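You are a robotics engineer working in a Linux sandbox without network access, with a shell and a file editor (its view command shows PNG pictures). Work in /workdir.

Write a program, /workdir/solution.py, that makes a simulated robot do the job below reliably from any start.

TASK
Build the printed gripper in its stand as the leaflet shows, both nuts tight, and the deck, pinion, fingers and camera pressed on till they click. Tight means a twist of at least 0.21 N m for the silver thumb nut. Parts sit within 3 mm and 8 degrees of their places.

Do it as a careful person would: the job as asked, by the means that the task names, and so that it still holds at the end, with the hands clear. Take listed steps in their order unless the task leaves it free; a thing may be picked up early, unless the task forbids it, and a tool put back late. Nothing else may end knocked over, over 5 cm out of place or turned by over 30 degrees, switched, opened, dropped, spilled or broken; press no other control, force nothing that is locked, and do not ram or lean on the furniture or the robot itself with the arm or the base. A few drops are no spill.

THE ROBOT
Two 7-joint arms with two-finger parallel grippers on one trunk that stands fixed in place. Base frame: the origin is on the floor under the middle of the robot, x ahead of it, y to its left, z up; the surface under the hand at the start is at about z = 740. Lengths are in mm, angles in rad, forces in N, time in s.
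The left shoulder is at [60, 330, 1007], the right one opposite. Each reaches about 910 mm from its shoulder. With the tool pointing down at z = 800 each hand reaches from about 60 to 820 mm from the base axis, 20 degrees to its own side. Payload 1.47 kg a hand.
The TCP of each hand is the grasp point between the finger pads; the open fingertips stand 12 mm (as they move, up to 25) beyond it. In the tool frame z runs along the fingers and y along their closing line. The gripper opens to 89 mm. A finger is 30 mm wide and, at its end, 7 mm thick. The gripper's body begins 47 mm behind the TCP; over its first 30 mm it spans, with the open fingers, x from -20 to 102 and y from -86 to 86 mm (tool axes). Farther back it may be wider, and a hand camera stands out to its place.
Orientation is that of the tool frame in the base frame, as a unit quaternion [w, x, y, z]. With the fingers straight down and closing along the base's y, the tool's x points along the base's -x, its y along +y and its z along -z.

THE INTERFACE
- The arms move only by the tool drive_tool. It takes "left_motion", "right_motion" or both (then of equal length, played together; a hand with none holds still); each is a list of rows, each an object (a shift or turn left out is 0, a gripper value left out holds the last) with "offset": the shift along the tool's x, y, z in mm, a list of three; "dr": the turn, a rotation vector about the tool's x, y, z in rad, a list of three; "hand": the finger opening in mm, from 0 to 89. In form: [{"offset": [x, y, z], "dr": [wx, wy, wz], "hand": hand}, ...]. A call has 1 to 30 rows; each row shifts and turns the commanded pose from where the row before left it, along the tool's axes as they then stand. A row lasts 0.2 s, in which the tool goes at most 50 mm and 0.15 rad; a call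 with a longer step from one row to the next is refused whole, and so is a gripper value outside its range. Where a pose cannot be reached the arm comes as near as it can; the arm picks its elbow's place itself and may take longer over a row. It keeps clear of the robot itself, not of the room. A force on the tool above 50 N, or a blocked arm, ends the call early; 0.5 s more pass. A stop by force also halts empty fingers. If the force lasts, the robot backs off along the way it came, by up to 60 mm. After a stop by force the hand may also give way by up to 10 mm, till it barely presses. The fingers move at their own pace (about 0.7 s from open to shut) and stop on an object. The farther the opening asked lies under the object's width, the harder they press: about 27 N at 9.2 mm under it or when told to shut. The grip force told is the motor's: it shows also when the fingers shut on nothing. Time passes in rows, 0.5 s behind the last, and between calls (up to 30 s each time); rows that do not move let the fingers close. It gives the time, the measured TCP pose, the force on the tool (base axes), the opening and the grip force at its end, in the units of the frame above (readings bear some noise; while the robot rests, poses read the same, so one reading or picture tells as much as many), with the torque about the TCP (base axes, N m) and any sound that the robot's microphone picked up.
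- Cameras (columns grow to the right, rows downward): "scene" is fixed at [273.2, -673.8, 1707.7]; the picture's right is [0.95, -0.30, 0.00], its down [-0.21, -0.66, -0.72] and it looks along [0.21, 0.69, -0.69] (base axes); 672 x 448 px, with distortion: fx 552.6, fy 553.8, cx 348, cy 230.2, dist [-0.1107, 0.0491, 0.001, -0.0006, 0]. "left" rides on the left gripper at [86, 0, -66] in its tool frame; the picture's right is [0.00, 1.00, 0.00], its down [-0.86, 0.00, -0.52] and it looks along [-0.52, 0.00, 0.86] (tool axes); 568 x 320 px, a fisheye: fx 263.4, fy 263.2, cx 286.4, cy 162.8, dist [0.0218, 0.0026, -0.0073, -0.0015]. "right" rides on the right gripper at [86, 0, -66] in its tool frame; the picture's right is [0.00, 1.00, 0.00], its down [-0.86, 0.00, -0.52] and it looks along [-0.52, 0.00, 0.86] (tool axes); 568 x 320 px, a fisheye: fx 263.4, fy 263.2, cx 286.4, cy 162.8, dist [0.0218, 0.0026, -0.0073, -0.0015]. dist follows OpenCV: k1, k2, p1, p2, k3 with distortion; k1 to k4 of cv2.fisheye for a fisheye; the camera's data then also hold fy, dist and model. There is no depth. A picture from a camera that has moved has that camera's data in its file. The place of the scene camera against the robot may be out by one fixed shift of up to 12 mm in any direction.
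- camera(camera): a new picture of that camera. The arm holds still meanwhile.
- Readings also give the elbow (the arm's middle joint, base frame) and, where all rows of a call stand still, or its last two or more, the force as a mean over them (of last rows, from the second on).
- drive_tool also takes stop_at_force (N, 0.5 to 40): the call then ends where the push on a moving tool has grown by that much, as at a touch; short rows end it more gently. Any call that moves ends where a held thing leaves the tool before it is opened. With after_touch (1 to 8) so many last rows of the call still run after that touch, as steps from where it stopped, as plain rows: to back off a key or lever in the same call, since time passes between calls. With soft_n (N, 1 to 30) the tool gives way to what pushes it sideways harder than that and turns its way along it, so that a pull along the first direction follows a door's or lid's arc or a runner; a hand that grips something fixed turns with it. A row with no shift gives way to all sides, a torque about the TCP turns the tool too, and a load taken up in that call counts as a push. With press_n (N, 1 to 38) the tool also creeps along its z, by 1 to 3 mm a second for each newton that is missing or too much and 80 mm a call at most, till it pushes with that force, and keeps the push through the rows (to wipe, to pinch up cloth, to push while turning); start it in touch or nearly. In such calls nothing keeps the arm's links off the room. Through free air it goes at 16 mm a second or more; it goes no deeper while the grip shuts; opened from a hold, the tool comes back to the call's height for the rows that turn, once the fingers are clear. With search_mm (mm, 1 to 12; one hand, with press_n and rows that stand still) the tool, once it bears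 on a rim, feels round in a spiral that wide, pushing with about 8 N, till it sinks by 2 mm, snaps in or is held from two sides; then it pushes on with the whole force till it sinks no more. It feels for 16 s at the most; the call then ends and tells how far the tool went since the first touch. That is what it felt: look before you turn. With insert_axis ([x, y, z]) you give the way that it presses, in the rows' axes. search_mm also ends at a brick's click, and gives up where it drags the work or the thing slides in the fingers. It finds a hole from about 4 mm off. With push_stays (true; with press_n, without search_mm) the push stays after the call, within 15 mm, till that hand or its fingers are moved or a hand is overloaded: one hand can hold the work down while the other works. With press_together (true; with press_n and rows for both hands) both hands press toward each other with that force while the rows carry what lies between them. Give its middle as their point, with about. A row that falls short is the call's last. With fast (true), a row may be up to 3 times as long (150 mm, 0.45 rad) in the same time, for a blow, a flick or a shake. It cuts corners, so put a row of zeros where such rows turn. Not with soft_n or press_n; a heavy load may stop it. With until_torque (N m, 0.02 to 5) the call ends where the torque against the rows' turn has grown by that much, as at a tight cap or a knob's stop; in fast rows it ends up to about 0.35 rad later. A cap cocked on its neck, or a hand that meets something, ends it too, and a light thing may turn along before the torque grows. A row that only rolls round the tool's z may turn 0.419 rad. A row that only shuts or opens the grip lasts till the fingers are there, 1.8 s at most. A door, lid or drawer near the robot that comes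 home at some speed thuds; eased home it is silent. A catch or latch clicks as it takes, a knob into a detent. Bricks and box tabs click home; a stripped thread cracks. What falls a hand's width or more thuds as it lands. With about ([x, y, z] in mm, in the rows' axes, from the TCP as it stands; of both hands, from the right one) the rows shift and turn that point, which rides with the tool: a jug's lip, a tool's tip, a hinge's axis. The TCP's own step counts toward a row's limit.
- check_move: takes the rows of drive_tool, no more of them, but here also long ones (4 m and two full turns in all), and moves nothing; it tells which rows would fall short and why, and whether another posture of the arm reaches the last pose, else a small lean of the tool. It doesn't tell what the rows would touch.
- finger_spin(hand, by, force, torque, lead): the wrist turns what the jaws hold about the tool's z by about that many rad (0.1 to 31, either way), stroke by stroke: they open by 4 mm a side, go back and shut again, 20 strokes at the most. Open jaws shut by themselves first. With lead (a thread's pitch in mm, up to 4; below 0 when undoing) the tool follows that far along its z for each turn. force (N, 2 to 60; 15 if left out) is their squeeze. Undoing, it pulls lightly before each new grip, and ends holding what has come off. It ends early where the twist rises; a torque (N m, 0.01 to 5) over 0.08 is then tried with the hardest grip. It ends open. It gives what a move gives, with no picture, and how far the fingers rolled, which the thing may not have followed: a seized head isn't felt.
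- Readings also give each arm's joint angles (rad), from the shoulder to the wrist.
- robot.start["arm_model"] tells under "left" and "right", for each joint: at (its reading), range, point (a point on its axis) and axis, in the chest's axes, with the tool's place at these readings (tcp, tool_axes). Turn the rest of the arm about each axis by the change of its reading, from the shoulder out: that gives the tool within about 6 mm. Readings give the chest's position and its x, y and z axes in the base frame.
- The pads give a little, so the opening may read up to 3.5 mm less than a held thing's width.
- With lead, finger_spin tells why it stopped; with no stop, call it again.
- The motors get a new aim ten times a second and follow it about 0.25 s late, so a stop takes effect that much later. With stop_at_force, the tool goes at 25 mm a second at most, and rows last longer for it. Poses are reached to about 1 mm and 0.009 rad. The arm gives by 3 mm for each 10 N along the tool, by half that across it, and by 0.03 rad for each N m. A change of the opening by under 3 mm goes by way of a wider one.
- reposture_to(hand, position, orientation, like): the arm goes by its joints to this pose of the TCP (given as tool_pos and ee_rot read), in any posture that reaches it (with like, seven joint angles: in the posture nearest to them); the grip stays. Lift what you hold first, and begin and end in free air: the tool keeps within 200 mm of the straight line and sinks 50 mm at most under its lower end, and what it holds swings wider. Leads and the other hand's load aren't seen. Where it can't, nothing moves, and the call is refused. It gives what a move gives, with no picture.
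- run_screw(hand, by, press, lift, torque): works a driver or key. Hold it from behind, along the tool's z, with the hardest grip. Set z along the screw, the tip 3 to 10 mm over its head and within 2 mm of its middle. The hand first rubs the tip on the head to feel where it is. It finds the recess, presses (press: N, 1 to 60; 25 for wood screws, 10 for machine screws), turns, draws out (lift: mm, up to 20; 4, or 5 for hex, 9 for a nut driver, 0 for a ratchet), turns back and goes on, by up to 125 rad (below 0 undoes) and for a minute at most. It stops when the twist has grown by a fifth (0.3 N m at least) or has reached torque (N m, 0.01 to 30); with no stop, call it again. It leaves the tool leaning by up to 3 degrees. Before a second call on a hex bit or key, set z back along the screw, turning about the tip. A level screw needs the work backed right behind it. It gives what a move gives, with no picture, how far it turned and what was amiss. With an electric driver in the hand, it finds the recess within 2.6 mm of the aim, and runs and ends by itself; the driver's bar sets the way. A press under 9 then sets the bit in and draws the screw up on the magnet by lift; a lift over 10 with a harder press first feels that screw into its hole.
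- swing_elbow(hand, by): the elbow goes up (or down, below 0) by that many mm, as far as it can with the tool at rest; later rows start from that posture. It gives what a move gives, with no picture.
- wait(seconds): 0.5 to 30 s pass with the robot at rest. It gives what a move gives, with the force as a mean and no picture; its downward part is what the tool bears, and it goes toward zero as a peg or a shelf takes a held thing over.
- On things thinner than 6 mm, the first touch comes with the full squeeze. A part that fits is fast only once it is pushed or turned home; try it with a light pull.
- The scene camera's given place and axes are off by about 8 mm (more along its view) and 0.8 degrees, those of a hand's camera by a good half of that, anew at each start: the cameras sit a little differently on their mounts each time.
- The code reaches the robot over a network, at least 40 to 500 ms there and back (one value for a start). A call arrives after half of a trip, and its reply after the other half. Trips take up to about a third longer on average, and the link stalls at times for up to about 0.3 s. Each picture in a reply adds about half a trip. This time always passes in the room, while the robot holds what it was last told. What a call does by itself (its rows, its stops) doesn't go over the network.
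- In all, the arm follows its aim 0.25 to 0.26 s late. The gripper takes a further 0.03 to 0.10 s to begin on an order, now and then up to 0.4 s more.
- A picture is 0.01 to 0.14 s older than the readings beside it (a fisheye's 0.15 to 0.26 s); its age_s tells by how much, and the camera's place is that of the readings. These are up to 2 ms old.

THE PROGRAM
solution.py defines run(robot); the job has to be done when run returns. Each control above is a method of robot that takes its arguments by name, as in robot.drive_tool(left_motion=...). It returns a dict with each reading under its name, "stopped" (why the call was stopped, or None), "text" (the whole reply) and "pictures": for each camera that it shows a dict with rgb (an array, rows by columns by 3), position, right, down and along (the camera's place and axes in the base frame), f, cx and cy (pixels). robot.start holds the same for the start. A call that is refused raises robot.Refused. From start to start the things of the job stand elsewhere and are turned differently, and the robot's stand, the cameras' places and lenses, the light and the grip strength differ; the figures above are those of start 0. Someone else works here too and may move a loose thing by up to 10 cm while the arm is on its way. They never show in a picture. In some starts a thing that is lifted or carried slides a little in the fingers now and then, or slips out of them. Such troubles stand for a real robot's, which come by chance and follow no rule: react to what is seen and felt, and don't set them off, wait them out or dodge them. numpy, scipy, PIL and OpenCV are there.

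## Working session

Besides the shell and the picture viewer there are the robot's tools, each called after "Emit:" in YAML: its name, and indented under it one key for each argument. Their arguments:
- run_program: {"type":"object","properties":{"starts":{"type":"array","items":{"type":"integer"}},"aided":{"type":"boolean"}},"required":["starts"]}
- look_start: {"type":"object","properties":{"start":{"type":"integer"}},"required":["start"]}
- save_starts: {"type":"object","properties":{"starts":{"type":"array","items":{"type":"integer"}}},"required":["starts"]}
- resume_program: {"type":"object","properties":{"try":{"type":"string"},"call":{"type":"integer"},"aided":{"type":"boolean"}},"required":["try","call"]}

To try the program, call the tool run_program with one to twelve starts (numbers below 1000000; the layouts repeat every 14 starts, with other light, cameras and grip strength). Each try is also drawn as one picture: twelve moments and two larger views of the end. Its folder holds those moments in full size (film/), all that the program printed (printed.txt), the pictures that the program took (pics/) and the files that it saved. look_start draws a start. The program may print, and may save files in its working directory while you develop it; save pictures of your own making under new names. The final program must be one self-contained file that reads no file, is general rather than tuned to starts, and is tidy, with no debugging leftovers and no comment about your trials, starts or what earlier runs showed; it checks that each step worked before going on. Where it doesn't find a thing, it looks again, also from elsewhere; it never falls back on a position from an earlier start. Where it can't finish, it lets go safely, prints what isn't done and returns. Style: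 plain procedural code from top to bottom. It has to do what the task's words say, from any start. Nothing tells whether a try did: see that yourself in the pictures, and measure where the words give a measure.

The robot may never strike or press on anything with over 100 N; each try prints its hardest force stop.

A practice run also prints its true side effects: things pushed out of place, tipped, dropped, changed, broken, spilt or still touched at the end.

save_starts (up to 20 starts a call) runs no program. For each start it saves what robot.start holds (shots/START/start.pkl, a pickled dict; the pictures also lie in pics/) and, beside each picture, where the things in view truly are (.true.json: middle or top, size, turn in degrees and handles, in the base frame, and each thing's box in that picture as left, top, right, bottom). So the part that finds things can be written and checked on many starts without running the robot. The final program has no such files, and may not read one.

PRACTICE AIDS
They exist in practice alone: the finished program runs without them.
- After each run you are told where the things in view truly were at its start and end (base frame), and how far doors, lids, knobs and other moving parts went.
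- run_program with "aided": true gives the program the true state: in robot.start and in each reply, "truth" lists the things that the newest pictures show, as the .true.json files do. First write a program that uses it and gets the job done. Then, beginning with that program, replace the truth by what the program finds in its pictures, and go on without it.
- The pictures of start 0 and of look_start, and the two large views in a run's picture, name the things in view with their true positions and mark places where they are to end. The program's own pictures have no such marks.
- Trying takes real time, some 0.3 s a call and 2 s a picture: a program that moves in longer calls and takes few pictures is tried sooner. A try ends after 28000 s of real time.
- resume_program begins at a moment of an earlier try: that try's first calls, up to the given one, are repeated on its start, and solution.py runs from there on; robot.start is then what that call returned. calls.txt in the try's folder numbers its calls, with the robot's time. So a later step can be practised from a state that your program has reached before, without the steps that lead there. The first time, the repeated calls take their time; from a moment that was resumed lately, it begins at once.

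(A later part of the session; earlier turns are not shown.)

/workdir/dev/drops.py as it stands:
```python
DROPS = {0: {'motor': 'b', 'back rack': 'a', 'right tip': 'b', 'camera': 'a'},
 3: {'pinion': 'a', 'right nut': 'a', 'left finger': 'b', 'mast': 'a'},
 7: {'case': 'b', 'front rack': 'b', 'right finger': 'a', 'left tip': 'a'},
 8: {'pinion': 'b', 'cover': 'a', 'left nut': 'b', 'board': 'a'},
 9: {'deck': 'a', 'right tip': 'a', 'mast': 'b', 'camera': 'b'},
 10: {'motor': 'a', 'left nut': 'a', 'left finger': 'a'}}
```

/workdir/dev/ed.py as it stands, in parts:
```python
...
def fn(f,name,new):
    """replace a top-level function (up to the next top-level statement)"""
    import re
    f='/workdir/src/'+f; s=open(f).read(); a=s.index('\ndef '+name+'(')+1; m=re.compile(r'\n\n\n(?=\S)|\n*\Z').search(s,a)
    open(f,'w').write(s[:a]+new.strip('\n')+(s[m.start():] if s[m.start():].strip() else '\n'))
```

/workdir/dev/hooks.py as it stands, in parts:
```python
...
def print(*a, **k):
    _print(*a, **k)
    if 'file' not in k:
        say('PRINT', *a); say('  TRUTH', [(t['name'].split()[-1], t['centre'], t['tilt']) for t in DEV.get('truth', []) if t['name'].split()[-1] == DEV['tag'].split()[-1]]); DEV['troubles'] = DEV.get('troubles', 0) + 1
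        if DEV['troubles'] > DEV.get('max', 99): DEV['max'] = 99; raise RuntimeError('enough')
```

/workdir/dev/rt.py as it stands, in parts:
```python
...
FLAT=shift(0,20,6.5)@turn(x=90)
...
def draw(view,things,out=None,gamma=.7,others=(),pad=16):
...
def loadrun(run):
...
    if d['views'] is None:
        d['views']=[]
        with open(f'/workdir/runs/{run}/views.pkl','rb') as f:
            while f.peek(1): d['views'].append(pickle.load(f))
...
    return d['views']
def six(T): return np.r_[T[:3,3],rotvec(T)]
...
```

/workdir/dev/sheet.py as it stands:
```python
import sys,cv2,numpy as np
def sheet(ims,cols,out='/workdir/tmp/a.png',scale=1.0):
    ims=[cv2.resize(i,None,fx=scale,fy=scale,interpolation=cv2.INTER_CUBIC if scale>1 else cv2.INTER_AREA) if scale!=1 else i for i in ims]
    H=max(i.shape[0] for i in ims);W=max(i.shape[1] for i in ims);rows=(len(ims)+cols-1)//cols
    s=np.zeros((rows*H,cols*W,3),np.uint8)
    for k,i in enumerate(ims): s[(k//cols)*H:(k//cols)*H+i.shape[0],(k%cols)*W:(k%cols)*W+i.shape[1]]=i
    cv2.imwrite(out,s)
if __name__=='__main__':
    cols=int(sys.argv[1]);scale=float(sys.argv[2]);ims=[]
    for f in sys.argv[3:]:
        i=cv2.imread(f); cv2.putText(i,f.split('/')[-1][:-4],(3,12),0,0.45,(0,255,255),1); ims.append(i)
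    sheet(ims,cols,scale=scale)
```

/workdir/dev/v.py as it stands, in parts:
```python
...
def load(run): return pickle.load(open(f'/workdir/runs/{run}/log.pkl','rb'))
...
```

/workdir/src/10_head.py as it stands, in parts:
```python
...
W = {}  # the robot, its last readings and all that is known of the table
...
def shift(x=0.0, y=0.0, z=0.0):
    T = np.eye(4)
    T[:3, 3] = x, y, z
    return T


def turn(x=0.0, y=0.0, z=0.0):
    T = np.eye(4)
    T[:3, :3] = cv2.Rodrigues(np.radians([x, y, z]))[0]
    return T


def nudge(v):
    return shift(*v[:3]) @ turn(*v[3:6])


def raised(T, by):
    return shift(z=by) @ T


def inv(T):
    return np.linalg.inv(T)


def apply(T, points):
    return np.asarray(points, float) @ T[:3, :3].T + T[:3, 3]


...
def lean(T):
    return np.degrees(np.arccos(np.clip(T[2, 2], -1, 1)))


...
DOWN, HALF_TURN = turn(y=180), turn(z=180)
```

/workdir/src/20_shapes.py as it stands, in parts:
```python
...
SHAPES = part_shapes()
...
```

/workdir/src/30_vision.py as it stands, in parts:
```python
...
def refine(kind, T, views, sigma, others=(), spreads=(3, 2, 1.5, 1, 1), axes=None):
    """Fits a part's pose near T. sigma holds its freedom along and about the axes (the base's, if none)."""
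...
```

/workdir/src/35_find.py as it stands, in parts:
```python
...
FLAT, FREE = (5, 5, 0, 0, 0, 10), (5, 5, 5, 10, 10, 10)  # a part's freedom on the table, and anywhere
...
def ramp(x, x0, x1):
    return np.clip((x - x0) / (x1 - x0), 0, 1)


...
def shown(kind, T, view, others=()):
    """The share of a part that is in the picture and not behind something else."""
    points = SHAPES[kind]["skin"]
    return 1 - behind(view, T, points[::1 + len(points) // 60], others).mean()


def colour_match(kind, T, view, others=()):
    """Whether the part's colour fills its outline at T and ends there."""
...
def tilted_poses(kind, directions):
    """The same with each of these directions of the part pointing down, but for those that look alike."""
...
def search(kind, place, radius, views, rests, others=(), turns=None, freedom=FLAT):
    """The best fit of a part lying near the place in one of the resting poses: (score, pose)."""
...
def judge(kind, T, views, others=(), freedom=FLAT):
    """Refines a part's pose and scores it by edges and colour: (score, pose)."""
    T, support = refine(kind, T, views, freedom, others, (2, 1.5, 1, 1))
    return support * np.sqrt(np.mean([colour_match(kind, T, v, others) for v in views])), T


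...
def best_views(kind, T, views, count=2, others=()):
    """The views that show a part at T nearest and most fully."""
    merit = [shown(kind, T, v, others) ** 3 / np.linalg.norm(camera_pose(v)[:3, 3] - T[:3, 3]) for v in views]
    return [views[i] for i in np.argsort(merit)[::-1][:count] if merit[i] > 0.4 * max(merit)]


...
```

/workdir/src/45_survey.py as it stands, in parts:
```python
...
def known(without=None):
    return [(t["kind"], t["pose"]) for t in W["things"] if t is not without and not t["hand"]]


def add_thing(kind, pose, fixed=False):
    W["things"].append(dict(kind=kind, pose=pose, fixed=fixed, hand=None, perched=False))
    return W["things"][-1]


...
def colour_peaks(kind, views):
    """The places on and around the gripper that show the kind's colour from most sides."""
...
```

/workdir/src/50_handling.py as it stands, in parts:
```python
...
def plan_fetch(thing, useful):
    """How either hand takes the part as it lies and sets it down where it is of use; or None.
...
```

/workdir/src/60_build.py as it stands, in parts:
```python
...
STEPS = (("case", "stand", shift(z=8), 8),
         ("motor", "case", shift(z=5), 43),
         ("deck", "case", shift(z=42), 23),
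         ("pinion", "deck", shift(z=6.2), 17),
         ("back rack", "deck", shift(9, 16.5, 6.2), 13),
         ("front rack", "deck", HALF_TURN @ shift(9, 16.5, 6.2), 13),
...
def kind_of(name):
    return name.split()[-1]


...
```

```bash
cd /workdir; cat dev/vw.py dev/v2.py dev/rt.py dev/ed.py; sed -n '/===== motor/,$p' runs/021_start10/dev.txt | grep -E "found|PRINT|LOST|study" | cut -c1-900 | head -8; grep -n "picture" runs/021_start3/dev.txt | awk -F'[][]' '$2>555 && $2<580'; grep -n "picture" runs/021_start8/dev.txt | awk -F'[][]' '$2>345 && $2<370';  grep -n "picture" runs/021_start10/dev.txt | awk -F'[][]' '$2>268 && $2<300'
```

```text
"""vw.py run size idx[:kinds] ... : overlay of the things known after each view"""
from rt import *
import sys
V=loadrun(sys.argv[1]); size=int(sys.argv[2]); ims=[]
for a in sys.argv[3:]:
    i,*k=a.split(':'); i=int(i)%len(V); v=V[i]; th=V[i+1]['things'] if i+1<len(V) else W['things']
    if k and k[0].startswith('-'): th=v['things']; k=[k[0][1:]]
    P=[(t['kind'],v['tool']@t['in_hand'] if t['hand']==v['hand'] and v['things'][n].get('hand') else t['pose']) for n,t in enumerate(th) if k and t['kind'] in k[0].split(',')]
    P=[p for p in P if np.linalg.norm(p[1][:3,3]-v['tool'][:3,3])<170]
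    ims.append(draw(v,P,size if P else None,others=[]))
sheet(ims,min(len(ims),max(1,1400//ims[0].shape[1])),'/workdir/tmp/o.png')
"""v2.py run size idx:kind ... : crops around a thing without overlay"""
from rt import *
import sys
V=loadrun(sys.argv[1]); size=int(sys.argv[2]); ims=[]
for a in sys.argv[3:]:
    i,k=a.split(':'); i=int(i); v=V[i]; th=v['things']
    P=[v['tool']@t['in_hand'] if t['hand']==v['hand'] else t['pose'] for t in th if t['kind']==k]
    P=min(P,key=lambda p:np.linalg.norm(p[:3,3]-v['tool'][:3,3]))
    A=pixels(v,apply(inv(camera_pose(v))@P,SHAPES[k]['corners'])); c=(A.min(0)+A.max(0))/2; z=size/(np.ptp(A,axis=0).max()+24)
    M=np.array([[-z,0,size/2+z*c[0]],[0,-z,size/2+z*c[1]]]); o=(255*(np.clip(cv2.warpAffine(v['rgb'][:,:,::-1],M,(size,size),flags=cv2.INTER_CUBIC),0,255)/255)**.6).astype(np.uint8)
    cv2.putText(o,v['tag'],(3,14),0,0.45,(0,255,255),1); ims.append(o)
sheet(ims,min(len(ims),max(1,1400//size)),'/workdir/tmp/o.png')
"""dev: load the run-time code with stubs, and logged pictures as views"""
import glob,pickle,json,os
os.environ['OMP_NUM_THREADS']='1'
for _f in sorted(glob.glob('/workdir/src/[0-9]*.py')): exec(compile(open(_f).read(),_f,'exec'))
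from sheet import sheet
np.set_printoptions(precision=2,suppress=True,linewidth=170)
def reset(): W.clear(); W.update(bias={h:np.zeros(3) for h in HANDS},aim={},camera_error={h:np.eye(4) for h in HANDS},table=740.,wood={})
def setread(h,p,R,w):
    q=Rotation.from_matrix(R).as_quat(); W.setdefault('read',{}).update({h+'_tool_pos':p,h+'_ee_rot':[q[3],*q[:3]],h+'_grip_width':w})
if 'tool_pose' not in globals():
    def tool_pose(h):
        q=W['read'][h+'_ee_rot']; T=shift(*W['read'][h+'_tool_pos']); T[:3,:3]=Rotation.from_quat([*q[1:],q[0]]).as_matrix(); return T
    def opening_of(h): return W['read'][h+'_grip_width']
def logview(d):
    h=d['hand']; setread(h,*d['poses'][h],d['w'][h]); v=as_view(h,d); v['tag']=d['tag']; return v
def startviews(s):
    st=pickle.load(open(f'/workdir/shots/{s}/start.pkl','rb')); W['read']=st
    return [dict(as_view(h,st['pictures'][h]),tag='start_'+h) for h in HANDS]
def loadlog(run): return [logview(d) for d in pickle.load(open(f'/workdir/runs/{run}/log.pkl','rb')) if d['hand']!='scene']
FLAT=shift(0,20,6.5)@turn(x=90)
def truepose(t):
    k=t['name'].split()[-1]; s=SHAPES[k]; R=turn(z=t['yaw'])@(turn(x=90) if t['tilt']==90 else np.eye(4))
    T=shift(*t['centre'])@R@shift(*-s['middle']); 
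    if k not in('cover','mast'): T[2,3]+=740-apply(T,s['corners'])[:,2].min()
    return k,T
def truths(s):
    T={}
    for c in ['left','right','scene']:
        for t in json.load(open(f'/workdir/shots/{s%14}/pics/000_{c}.true.json'))['things']: T[(t['name'],tuple(t['centre']))]=t
    return [truepose(t) for t in T.values()]
def draw(view,things,out=None,gamma=.7,others=(),pad=16):
    o=view['rgb'][:,:,::-1]; U=[pixels(view,apply(inv(camera_pose(view))@T,visible_edges(k,T,view,others)[0])) for k,T in things]
    A=np.vstack(U) if U else np.zeros((0,2))
    if out and len(A): c=(A.min(0)+A.max(0))/2;k=out/(np.ptp(A,axis=0).max()+pad);size=(out,out)
    else: c=np.array([284,160]);k=1.5;size=(852,480)
    M=np.array([[-k,0,size[0]/2+k*c[0]],[0,-k,size[1]/2+k*c[1]]])
    o=(255*(np.clip(cv2.warpAffine(o,M,size,flags=cv2.INTER_CUBIC),0,255)/255)**gamma).astype(np.uint8)
    for u in A@M[:,:2].T+M[:,2]: cv2.circle(o,tuple(np.round(u*8).astype(int)),6,(0,255,0),-1,cv2.LINE_AA,3)
    cv2.putText(o,view.get('tag',''),(3,14),0,0.45,(0,255,255),1); return o
def loadrun(run):
    d=pickle.load(open(f'/workdir/runs/{run}/log.pkl','rb')); reset(); W.update(d['W']); W['room']=W['room'].astype(np.float32); W.setdefault('fallen',set()); [t.setdefault('perched',False) for t in W['things']]
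    if d['views'] is None:
        d['views']=[]
        with open(f'/workdir/runs/{run}/views.pkl','rb') as f:
            while f.peek(1): d['views'].append(pickle.load(f))
    for v in d['views']: v['tone']=np.sqrt(v['rgb'].astype(np.float32)*255)
    return d['views']
def six(T): return np.r_[T[:3,3],rotvec(T)]
def loadcal(s):
    A=loadrun(f'005_start{s}'); S,W['camera_error']=pickle.load(open(f'/workdir/tmp/cal{s}.pkl','rb')); W['table']=S[2,3]; W['wood']={}; W['stand']=S
    for v in A:
        for k in [k for k in v if k in('grid','tints') or isinstance(k,tuple)]: del v[k]
    return [v for v in A if 'survey' in v['tag']],A
def sub(f,a,b,n=1):
    f='/workdir/src/'+f; s=open(f).read(); assert s.count(a)>=1,(f,a); assert n==0 or s.count(a)==n,(f,a,s.count(a)); open(f,'w').write(s.replace(a,b))
def fn(f,name,new):
    """replace a top-level function (up to the next top-level statement)"""
    import re
    f='/workdir/src/'+f; s=open(f).read(); a=s.index('\ndef '+name+'(')+1; m=re.compile(r'\n\n\n(?=\S)|\n*\Z').search(s,a)
    open(f,'w').write(s[:a]+new.strip('\n')+(s[m.start():] if s[m.start():].strip() else '\n'))
[85] PRINT motor: dropped on purpose
[120] found 28s [('deck', [751.0, 431.0], 0, 0.81), ('cover', [751.0, 201.0], 0, 0.73), ('pinion', [554.0, 538.0], 0, 0.71), ('finger', [773.0, 60.0], 0, 0.71), ('tip', [390.0, 126.0], 0, 0.67), ('tip', [625.0, 19.0], 0, 0.66), ('rack', [506.0, 225.0], 0, 0.66), ('camera', [550.0, 149.0], 0, 0.58), ('block', [687.0, -31.0], 0, 0.57), ('rack', [385.0, 204.0], 0, 0.56), ('finger', [436.0, -19.0], 0, 0.45), ('board', [640.0, -47.0], 90, 0.45), ('mast', [686.0, -55.0], 0, 0.42), ('nut', [803.0, -40.0], 0, 0.42), ('nut', [874.0, 475.0], 65, 0.36), ('motor', [866.0, 448.0], 0, 0.27)] missing []
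[122] PRINT motor: no camera gets a close look
[157] found 36s [('deck', [751.0, 431.0], 0, 0.72), ('camera', [549.0, 149.0], 0, 0.7), ('pinion', [554.0, 538.0], 0, 0.69), ('rack', [506.0, 225.0], 0, 0.67), ('tip', [390.0, 126.0], 0, 0.67), ('cover', [749.0, 200.0], 0, 0.59), ('mast', [686.0, -54.0], 0, 0.56), ('rack', [385.0, 204.0], 0, 0.55), ('tip', [625.0, 19.0], 0, 0.52), ('nut', [562.0, 25.0], 0, 0.69), ('finger', [770.0, 67.0], 0, 0.43), ('board', [640.0, -47.0], 90, 0.43), ('nut', [798.0, -34.0], 0, 0.42), ('finger', [436.0, -19.0], 0, 0.41), ('block', [684.0, -25.0], 0, 0.31), ('motor', [669.0, -135.0], 120, 0.25)] missing []
[159] PRINT motor: no camera gets a close look
[194] found 39s [('deck', [751.0, 431.0], 0, 0.83), ('cover', [751.0, 201.0], 0, 0.76), ('pinion', [554.0, 538.0], 0, 0.73), ('finger', [773.0, 60.0], 0, 0.72), ('tip', [625.0, 19.0], 0, 0.68), ('tip', [390.0, 126.0], 0, 0.67), ('rack', [506.0, 225.0], 0, 0.65), ('block', [687.0, -32.0], 0, 0.63), ('camera', [550.0, 149.0], 0, 0.62), ('rack', [385.0, 204.0], 0, 0.57), ('finger', [436.0, -19.0], 0, 0.44), ('board', [639.0, -47.0], 90, 0.43), ('mast', [686.0, -54.0], 0, 0.43), ('nut', [803.0, -41.0], 0, 0.41), ('nut', [875.0, 476.0], 65, 0.36), ('motor', [866.0, 449.0], 0, 0.26)] missing []
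[196] PRINT motor: no camera gets a close look
[231] found 39s [('deck', [751.0, 431.0], 0, 0.73), ('pinion', [554.0, 538.0], 0, 0.72), ('rack', [506.0, 225.0], 0, 0.69), ('camera', [549.0, 149.0], 0, 0.68), ('tip', [390.0, 126.0], 0, 0.66), ('mast', [685.0, -54.0], 0, 0.58), ('cover', [750.0, 200.0], 0, 0.57), ('rack', [385.0, 204.0], 0, 0.55), ('tip', [625.0, 19.0], 0, 0.49), ('finger', [770.0, 67.0], 0, 0.46), ('nut', [562.0, 25.0], 0, 0.71), ('board', [640.0, -46.0], 90, 0.43), ('finger', [436.0, -19.0], 0, 0.42), ('nut', [799.0, -34.0], 0, 0.4), ('block', [684.0, -25.0], 0, 0.3), ('motor', [670.0, -135.0], 120, 0.25)] missing []
522:[563]   picture 131:right nut
524:[566]   picture 132:right nut
526:[569]   picture 133:right nut
531:[573]   picture 134:right nut
332:[347]   picture 77:cover
336:[351]   picture 78:cover
338:[354]   picture 79:cover
340:[357]   picture 80:cover
342:[360]   picture 81:cover
344:[363]   picture 82:cover
346:[366]   picture 83:cover
229:[272]   picture 68:motor
231:[275]   picture 69:motor
233:[278]   picture 70:motor
237:[282]   picture 71:motor
239:[285]   picture 72:motor
241:[288]   picture 73:motor
243:[291]   picture 74:motor
245:[294]   picture 75:motor
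247:[297]   picture 76:motor
```

```bash
cd /workdir/dev; python3 vw.py 021_start3 340 131:nut 132:nut 133:nut 134:-nut; cp ../tmp/o.png ../tmp/o1.png; python3 - <<'E'
from rt import *
V=loadrun('021_start8'); ims=[cv2.resize(draw(V[i],[]),None,fx=.55,fy=.55) for i in range(78,84)]
V=loadrun('021_start10'); ims+=[cv2.resize(draw(V[i],[]),None,fx=.55,fy=.55) for i in range(71,77)]
sheet(ims,3,'/workdir/tmp/o2.png')
E
```

```text
(no output)
```

View /workdir/tmp/o1.png

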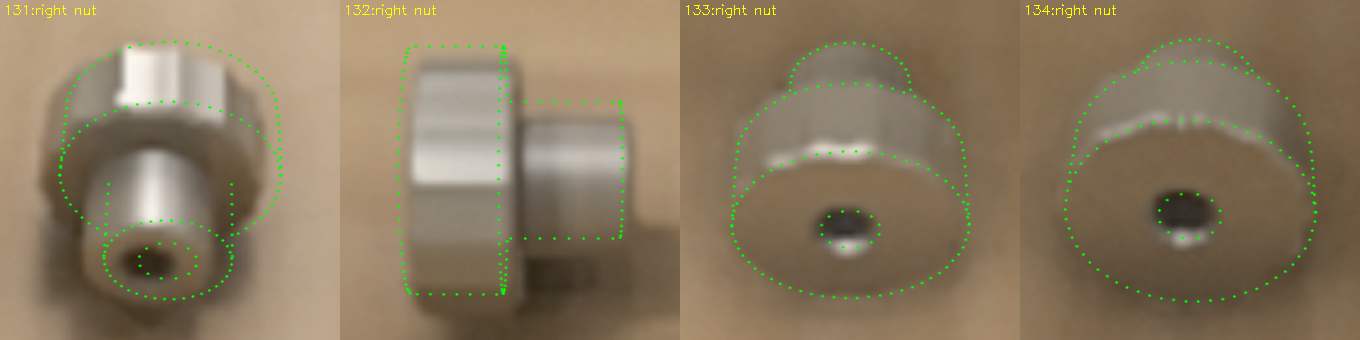

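View /workdir/tmp/o2.png

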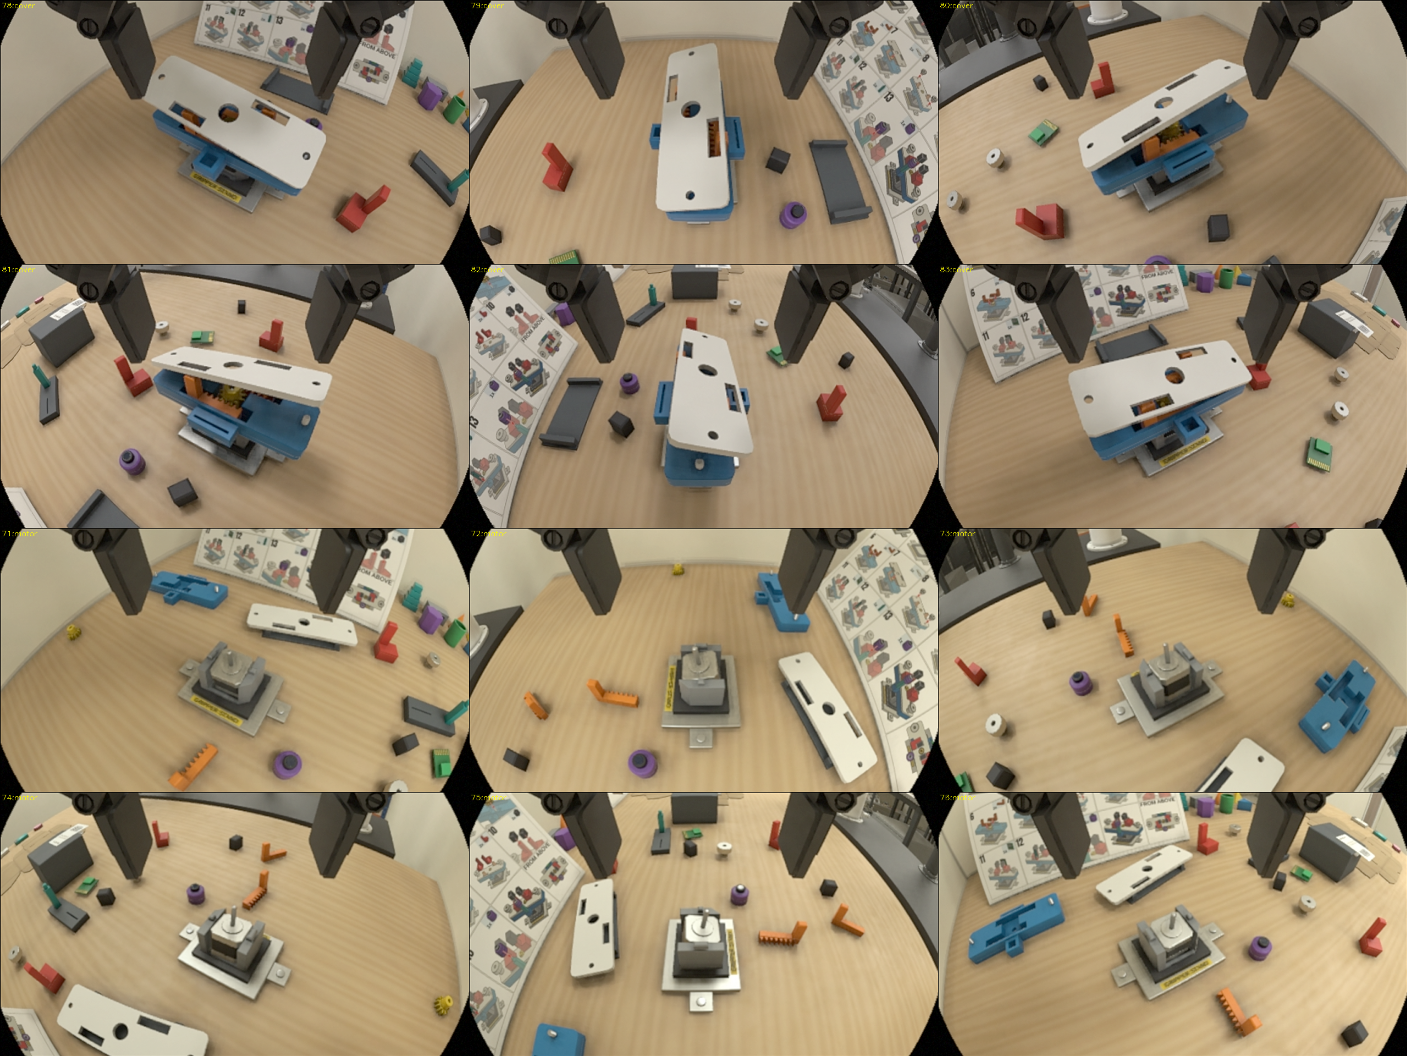

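```bash
cd /workdir; cat runs/021_start11/printed.txt | cut -c1-300; ls runs/021_start11; tail -3 runs/021_start11/calls.txt | cut -c1-300; grep -h "truth \(rack\|finger\|tip\|pinion\|mast\|camera\)" runs/021_start{7,9,11,12,13}/dev.txt | awk '$0!~/\[74[04]\.0/' | sed -E 's/^\[[0-9]+\] +truth //' | sort | cut -c1-80 | column -c 200 | head -50
```

```text
undone []
calls.txt
dev.txt
film
film.png
log.pkl
pics
printed.txt
solution.py
state_124_case.pkl.gz
state_143_motor.pkl.gz
state_163_deck.pkl.gz
state_183_pinion.pkl.gz
state_202_backrack.pkl.gz
state_221_frontrack.pkl.gz
state_247_cover.pkl.gz
state_301_rightnut.pkl.gz
state_343_leftnut.pkl.gz
state_364_rightfinger.pkl.gz
state_404_leftfinger.pkl.gz
state_431_righttip.pkl.gz
state_453_lefttip.pkl.gz
state_47_ready.pkl.gz
state_492_board.pkl.gz
state_533_mast.pkl.gz
state_553_camera.pkl.gz
views.pkl
558 1453.2 s reposture_to
559 1454.5 s reposture_to
560 1455.7 s reposture_tobash: column: command not found
```

```bash
cd /workdir/dev; cat > k5.py <<'E'
from rt import *
import time
def trial(run, idx, kind, goal_of):
    V=loadrun(run); views=[V[i] for i in idx]; W['things']=views[0]['things']; others=known(); goal=goal_of()
    t=time.time(); fits=[]
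    near=best_views(kind, goal, views, 3, others) or views
    for z,tilt in itertools.product((2,10,20,30,40),[(0,0),(14,0),(-14,0),(0,18),(0,-18)]):
        T=raised(goal,z)@shift(*SHAPES[kind]['middle'])@turn(*tilt)@shift(*-SHAPES[kind]['middle'])
        T,_=refine(kind,T,near,FREE,others,(8,6,5,4,3))
        fits.append((z,tilt)+judge(kind,T,near,others,FREE))
    print(run,f'{time.time()-t:.0f}s')
    for z,tilt,s,T in sorted(fits,key=lambda f:-f[2])[:5]: print('  ',z,tilt,round(s,2),apply(T,SHAPES[kind]['middle']).round(),round(lean(T)), round(refine(kind,T,near,FREE,others)[1],2), [round(colour_match(kind,T,v,others),2) for v in near])
    T=max(fits,key=lambda f:f[2])[3]
    return [draw(v,[(kind,T)],330,others=others) for v in views[:4]]
ims=trial('021_start8',range(78,84),'cover',lambda:W['built']['deck']['pose']@shift(z=18.8))
ims+=trial('021_start10',range(71,77),'motor',lambda:W['built']['case']['pose']@shift(z=5))
sheet(ims,4,'/workdir/tmp/o.png')
V=loadrun('021_start3')
for i in (134,):
    v=V[i]; W['things']=v['things']; th=[t for t in v['things'] if t['kind']=='nut' and lean(t['pose'])>50][0]; T=th['pose']; others=known(th)
    print(refine('nut',T,[v],FLAT,others)[1],colour_match('nut',T,v,others))
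E
python3 k5.py
```

```text
021_start8 9s
   10 (0, 0) 0.3 [604. 240. 827.] 17 0.4 [np.float32(0.65), np.float32(0.65), np.float32(0.64)]
   10 (14, 0) 0.28 [603. 240. 826.] 19 0.37 [np.float32(0.62), np.float32(0.6), np.float32(0.65)]
   2 (14, 0) 0.28 [604. 241. 816.] 12 0.37 [np.float32(0.58), np.float32(0.57), np.float32(0.65)]
   2 (0, 0) 0.27 [604. 241. 813.] 3 0.36 [np.float32(0.53), np.float32(0.51), np.float32(0.6)]
   20 (14, 0) 0.25 [604. 240. 831.] 23 0.4 [np.float32(0.74), np.float32(0.75), np.float32(0.62)]
021_start10 4s
   2 (14, 0) 0.44 [605. 241. 786.] 11 0.71 [np.float32(0.37), np.float32(0.37), np.float32(0.39)]
   2 (0, 0) 0.42 [605. 241. 786.] 10 0.71 [np.float32(0.36), np.float32(0.37), np.float32(0.39)]
   2 (0, 18) 0.33 [605. 241. 785.] 8 0.6 [np.float32(0.36), np.float32(0.36), np.float32(0.36)]
   2 (0, -18) 0.29 [605. 241. 786.] 9 0.5 [np.float32(0.37), np.float32(0.37), np.float32(0.34)]
   10 (14, 0) 0.28 [605. 241. 791.] 20 0.47 [np.float32(0.37), np.float32(0.37), np.float32(0.41)]Traceback (most recent call last):
  File "/workdir/dev/k5.py", line 21, in <module>
    print(refine('nut',T,[v],FLAT,others)[1],colour_match('nut',T,v,others))
          ~~~~~~^^^^^^^^^^^^^^^^^^^^^^^^^
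  File "/workdir/src/30_vision.py", line 137, in refine
    x, support = fit_edges(sights, lambda x: [c @ nudge(x) @ rest for c in cameras], sigma, spreads)
                 ~~~~~~~~~^^^^^^^^^^^^^^^^^^^^^^^^^^^^^^^^^^^^^^^^^^^^^^^^^^^^^^^^^^^^^^^^^^^^^^^^^^
  File "/workdir/src/30_vision.py", line 114, in fit_edges
    H, g, support = np.diag(sigma[free] ** -2.0), -x[free] / sigma[free] ** 2, [np.zeros(1)]
                            ~~~~~^^^^^^
IndexError: index 5 is out of bounds for axis 0 with size 4
```

View /workdir/tmp/o.png

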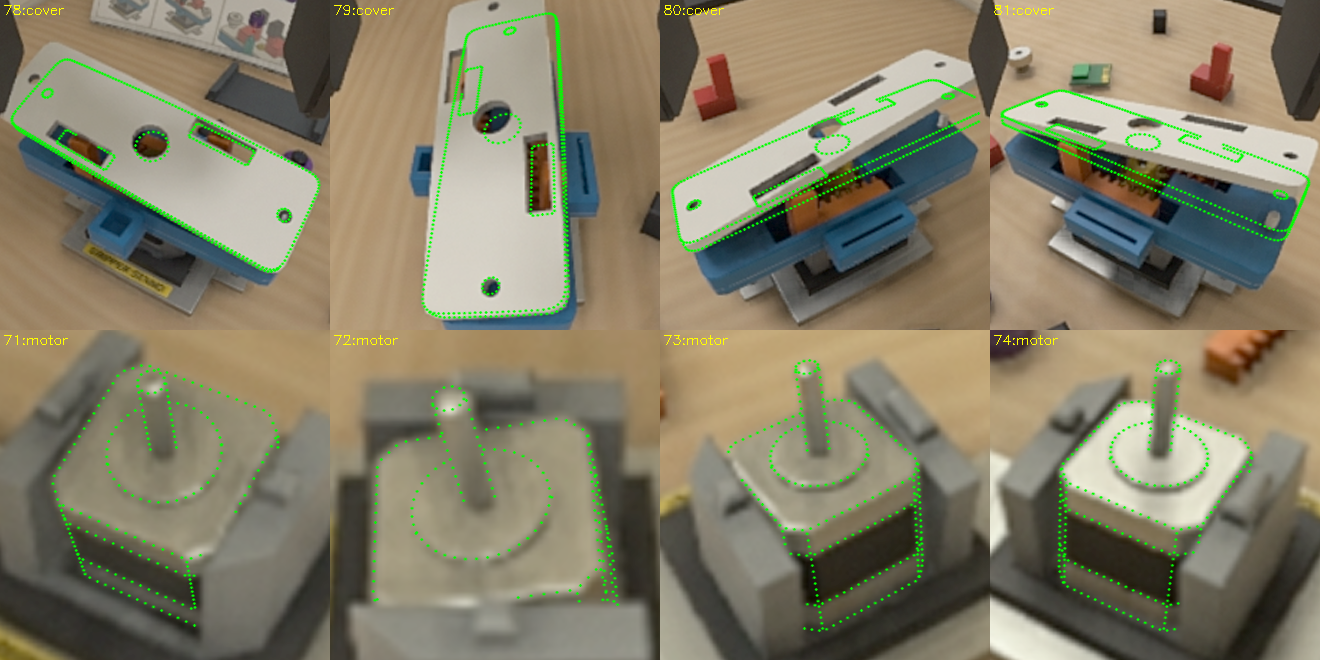

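```bash
cd /workdir/dev; sed -i '/^FLAT=shift/d' rt.py; cp -r ../src ../tmp/src_021; python3 - <<'E'
from ed import *
fn('45_survey.py','find_fallen','''
def climb(kind, T, views, others):
    """Improves the fit of a part at any tilt by trying steps around it: (score, pose)."""
    best = (0.0, T)
    for _ in range(8):
        score, T = best
        pivot = shift(*apply(T, SHAPES[kind]["middle"]))
        for step in np.vstack([np.zeros(6), np.eye(6), -np.eye(6)]) * (5, 5, 5, 8, 8, 8):
            U, _ = refine(kind, pivot @ nudge(step) @ inv(pivot) @ T, views, FREE, others, (8, 6, 4, 3))
            best = max(best, judge(kind, U, views, others, FREE), key=lambda b: b[0])
        if best[0] < score + 0.01:
            break
    return best


def find_fallen(kind, goal):
    """Looks for a lost part on and around the gripper, at any tilt."""
    views, others = views_around(W["stand"][:3, 3] + [0, 0, 60], 215, range(30, 360, 60)), known()
    starts = [raised(goal, z) for z in (2, 15, 30)]
    directions = sorted((d for d in itertools.product((-1, 0, 1), repeat=3) if any(d)), key=np.linalg.norm)
    tilts = tilted_poses(kind, [d / np.linalg.norm(d) for d in directions])
    for place in colour_peaks(kind, views):
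        rests = [(raised(T, place[2] - W["table"] - apply(T, SHAPES[kind]["middle"])[2]), period) for T, period in tilts]
        near = best_views(kind, shift(*place[:2], W["table"]) @ rests[0][0], views, 3, others) or views
        starts.append(search(kind, place, 10, near, rests, others, freedom=FREE)[1])
    fits = [climb(kind, T, best_views(kind, T, views, 4, others) or views, others) for T in starts]
    fits = [(score * ramp(np.sort([shown(kind, T, v, others) for v in views])[-3:].mean(), 0.1, 0.5), T) for score, T in fits]
    for score, T in sorted(fits, key=lambda f: -f[0]):
        middle = apply(T, SHAPES[kind]["middle"])
        if score > 0.3 and all(np.linalg.norm(apply(U, SHAPES[k]["middle"]) - middle) > 10 for k, U in others if k == kind):
            add_thing(kind, T).update(score=score, perched=True)
            return
''')
E
cat > k5.py <<'E'
from rt import *
import time,sys
def trial(run, idx, kind, goal_of):
    global views_around
    V=loadrun(run); views=[V[i] for i in idx]; W['things']=[dict(t) for t in views[0]['things']]; others=known(); goal=goal_of()
    views_around=lambda *a: views
    t=time.time(); find_fallen(kind,goal); P=[t for t in W['things'] if t['perched']]
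    print(run,kind,f'{time.time()-t:.0f}s',[(round(p['score'],2),apply(p['pose'],SHAPES[kind]['middle']).round(),round(lean(p['pose']))) for p in P], [(t['centre'],t['tilt']) for t in views[-1]['truth'] if t['name'].endswith(kind)])
    if P:
        t=time.time(); pl=plan_fetch(P[0],lambda P:True); print('   plan',pl and (pl['hand'],pl['width'],round(lean(P[0]['pose']@pl['grip']@DOWN)),six(inv(np.eye(4))@pl['grip']).round(),lean(pl['landing'][0])),f'{time.time()-t:.0f}s')
    return [draw(v,[(kind,p['pose']) for p in P],330,others=others) for v in views[:4]] if P else []
ims=trial('021_start8',range(78,84),'cover',lambda:W['built']['deck']['pose']@shift(z=18.8))
ims+=trial('021_start10',range(71,77),'motor',lambda:W['built']['case']['pose']@shift(z=5))
sheet(ims,4,'/workdir/tmp/o.png')
V=loadrun('021_start3')
for i in (134,):
    v=V[i]; W['things']=v['things']; th=[t for t in v['things'] if t['kind']=='nut' and lean(t['pose'])>50][0]; T=th['pose']; others=known(th)
    print(refine('nut',T,[v],FLAT,others)[1],colour_match('nut',T,v,others))
E
python3 k5.py; grep -h "find_fallen" ../runs/021_start{3,7,9,12}/dev.txt | cut -c1-200
```

```text
[300] find_fallen 19s [(np.float64(0.56), array([621., 146., 814.]), 'lean', 48)] TRUE [([620.0, 144.0, 813.0], 53)]
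[526] find_fallen 132s [] TRUE [([611.0, 144.0, 837.0], 66), ([430.0, 18.0, 769.0], 0)]
[611] find_fallen 168s [(np.float64(0.31), array([611., 141., 833.]), 'lean', 87)] TRUE [([610.0, 144.0, 837.0], 66), ([470.0, 18.0, 769.0], 0)]
[679] find_fallen 129s [(np.float64(0.31), array([611., 141., 833.]), 'lean', 87)] TRUE [([610.0, 144.0, 837.0], 66), ([470.0, 18.0, 769.0], 0)]
[210] find_fallen 76s [(np.float64(0.74), array([603., 141., 806.]), 'lean', 0)] TRUE [([603.0, 140.0, 806.0], 0)]Traceback (most recent call last):
  File "/workdir/src/25_arms.py", line 7, in command
    W["read"] = getattr(W["robot"], name)(**arguments)
                        ~^^^^^^^^^
KeyError: 'robot'

During handling of the above exception, another exception occurred:

Traceback (most recent call last):
  File "/workdir/dev/k5.py", line 12, in <module>
    ims=trial('021_start8',range(78,84),'cover',lambda:W['built']['deck']['pose']@shift(z=18.8))
  File "/workdir/dev/k5.py", line 7, in trial
    t=time.time(); find_fallen(kind,goal); P=[t for t in W['things'] if t['perched']]
                   ~~~~~~~~~~~^^^^^^^^^^^
  File "/workdir/src/45_survey.py", line 173, in find_fallen
    views, others = views_around(W["stand"][:3, 3] + [0, 0, 60], 215, range(30, 360, 60)), known()
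                    ~~~~~~~~~~~~^^^^^^^^^^^^^^^^^^^^^^^^^^^^^^^^^^^^^^^^^^^^^^^^^^^^^^^^^
  File "/workdir/src/40_travel.py", line 145, in views_around
    set_grip(hand, 89)
    ~~~~~~~~^^^^^^^^^^
  File "/workdir/src/25_arms.py", line 123, in set_grip
    command("drive_tool", **{hand + "_motion": [dict(hand=float(np.clip(opening, 0, 89)))]})
    ~~~~~~~^^^^^^^^^^^^^^^^^^^^^^^^^^^^^^^^^^^^^^^^^^^^^^^^^^^^^^^^^^^^^^^^^^^^^^^^^^^^^^^^^
  File "/workdir/src/25_arms.py", line 8, in command
    except W["robot"].Refused as refusal:
           ~^^^^^^^^^
KeyError: 'robot'
```

View /workdir/tmp/o.png

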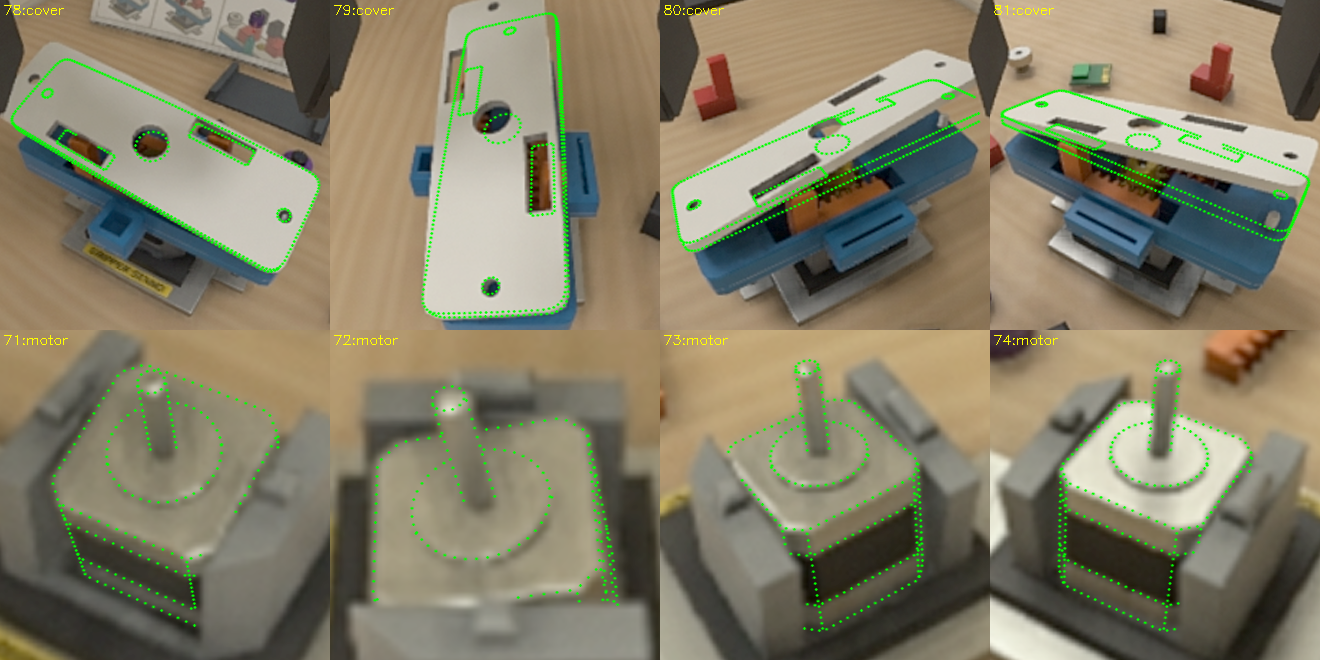

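```bash
cd /workdir/dev; cat > k5.py <<'E'
import rt
from rt import *
import time,sys,re
def cases(run):
    L=open(f'/workdir/runs/{run}/dev.txt').read().split('\n'); pics=[]; out=[]; tag=None
    for l in L:
        m=re.search(r'picture (\d+):(.*)',l)
        if m: pics.append(int(m[1])); tag=m[2]
        if '] find_fallen' in l and tag not in [o[1] for o in out]: out.append((pics[-6:],tag))
    return out
def trial(run, idx, name):
    V=loadrun(run); views=[V[i] for i in idx]; W['things']=[dict(t) for t in views[0]['things']]; others=known(); kind=kind_of(name)
    st=[s for s in STEPS if s[0]==name][0]; goal=W['built'][st[1]]['pose']@st[2]
    rt.views_around=lambda *a: views
    t=time.time(); find_fallen(kind,goal); P=[t for t in W['things'] if t['perched']]
    print(run,kind,f'{time.time()-t:.0f}s',[(round(p['score'],2),apply(p['pose'],SHAPES[kind]['middle']).round(),round(lean(p['pose']))) for p in P], [(t['centre'],t['tilt']) for t in views[-1]['truth'] if t['name'].endswith(kind)],flush=True)
    if P:
        t=time.time(); pl=plan_fetch(P[0],lambda P:True); print('   plan',pl and (pl['hand'],pl['width'],round(lean(P[0]['pose']@pl['grip']@DOWN)),six(inv(np.eye(4))@pl['grip']).round(),lean(pl['landing'][0])),f'{time.time()-t:.0f}s')
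    return [draw(v,[(kind,p['pose']) for p in P],270,others=others) for v in views[:5]] if P else []
ims=[]
for run in sys.argv[1:]:
    for idx,name in cases(run): ims+=trial(run,idx,name)
sheet(ims,5,'/workdir/tmp/o.png')
E
python3 k5.py 021_start8 021_start10 021_start3 021_start7 021_start9
```

```text
021_start8 cover 95s [(np.float64(0.77), array([600., 239., 836.]), 20)] [([599.0, 239.0, 835.0], 21)]
   plan ('left', np.float64(54.0), 20, array([-38.,   0.,  21.,   0., 180.,   0.]), np.float64(0.0)) 4s
021_start10 motor 38s [(np.float64(0.43), array([605., 241., 786.]), 10)] [([604.0, 240.0, 785.0], 10)]
   plan None 16s
021_start3 pinion 62s [(np.float64(0.61), array([620., 145., 814.]), 54)] [([620.0, 144.0, 813.0], 53)]
   plan ('left', np.float64(16.2), 10, array([ -6.,   0.,  41.,   0., 135.,   0.]), np.float64(0.0)) 4s
021_start7 finger 139s [(np.float64(0.67), array([611., 145., 837.]), 66)] [([611.0, 144.0, 837.0], 66), ([430.0, 18.0, 769.0], 0)]
   plan ('left', np.float64(35.0), 6, array([  11.,    0.,   25.,   -0., -120.,   -0.]), np.float64(0.0)) 3s
021_start9 deck 108s [(np.float64(0.75), array([603., 141., 806.]), 0)] [([603.0, 140.0, 806.0], 0)]
   plan ('left', 54, 0, array([ 41.,   0.,  24.,   0., 180.,   0.]), np.float64(0.0)) 1s
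```

View /workdir/tmp/o.png

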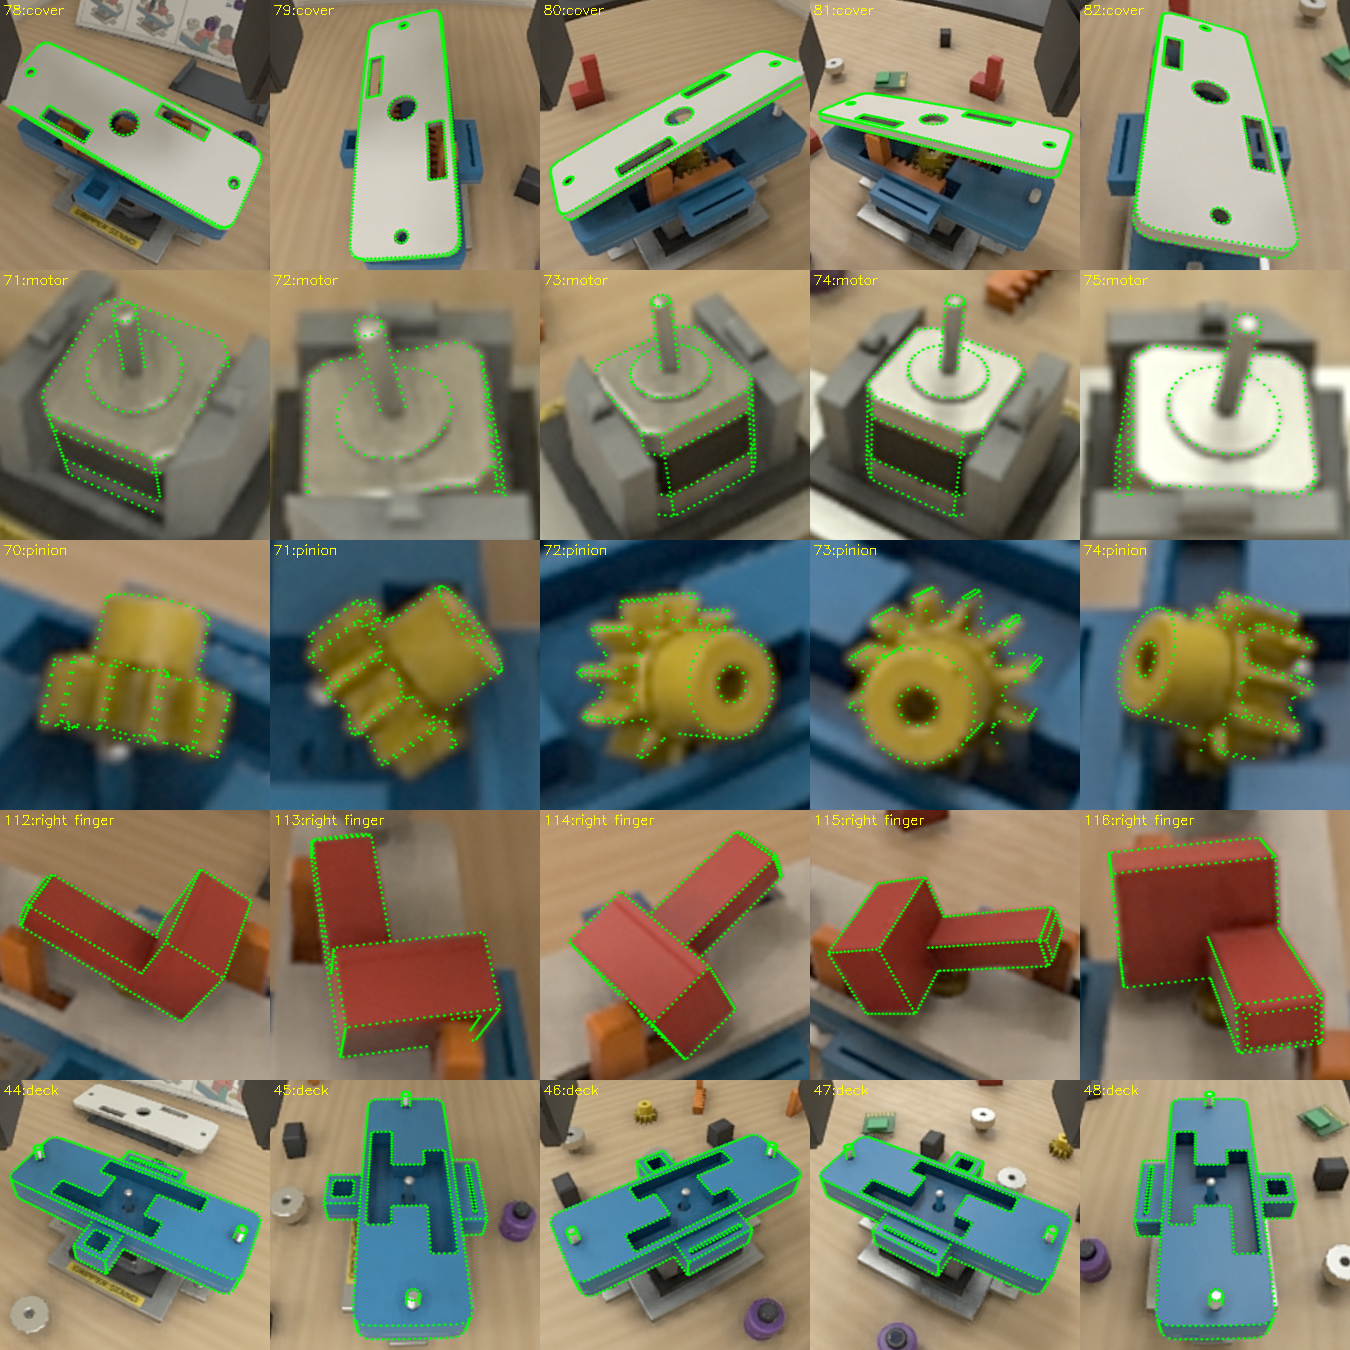

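```bash
cd /workdir/dev; python3 - <<'E'
import pickle,gzip
d=pickle.load(open('/workdir/runs/021_start11/log.pkl','rb')); print(d['W'].keys())
E
grep -rhoE "left_mean[a-z_ ]*|mean force[a-z_ ]*|force_mean" /workdir/runs/0*/printed.txt /workdir/runs/01*/dev.txt /workdir/dev/*.py /workdir/runs/0*/solution.py 2>/dev/null | sort | uniq -c
echo; for r in ../runs/020* ../runs/021*; do [ -f $r/dev.txt ] && awk -v R=$(basename $r) '/=====/{name=$3" "$4} p~/\] off / && /drive l n=[0-9]+  \[/ {match($0,/F \[[^]]*\]/); f=substr($0,RSTART+3,RLENGTH-4); split(f,a,", "); if (a[3]<-1.5) print R,name,p,"->",f} {p=$0}' $r/dev.txt; done | cut -c1-150
```

```text
dict_keys(['arms', 'chest', 'table', 'things', 'built', 'fallen', 'wood', 'aim', 'heard', 'at_work', 'bias', 'camera_error', 'stand', 'wall', 'leaflet', 'room'])
     30 left_mean
      4 left_mean force
      1 mean force

021_start0 left nut [516] off [0.5 0.9 5.8] -> -0.3, -0.8, -4.6
021_start0 left nut [519] off [0.8 0.8 5.8] -> -0.6, -1.4, -4.4
021_start0 left nut [522] off [0.9 0.8 5.4] -> 1.0, -2.2, -4.9
```

```bash
cd /workdir; grep -rh "left_mean\|mean force" runs/0*/printed.txt runs/01*/dev.txt dev/*.py | cut -c1-260 | sort | uniq | head; grep -n "mean" runs/00*/solution.py | grep -v "np.mean\|\.mean(" | head -5
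```

```text
    extra += [f'{k}={r[k]}' for k in r if k not in W['robot'].start and not k.startswith(('left joints', 'right joints', 'left_mean', 'right_mean', 'stopped', 'truth', 'pictures', 'text'))]
left_mean force: [-0.76, -0.6, 7.96]
right_mean force: [0.01, 0.02, 0.03]
```

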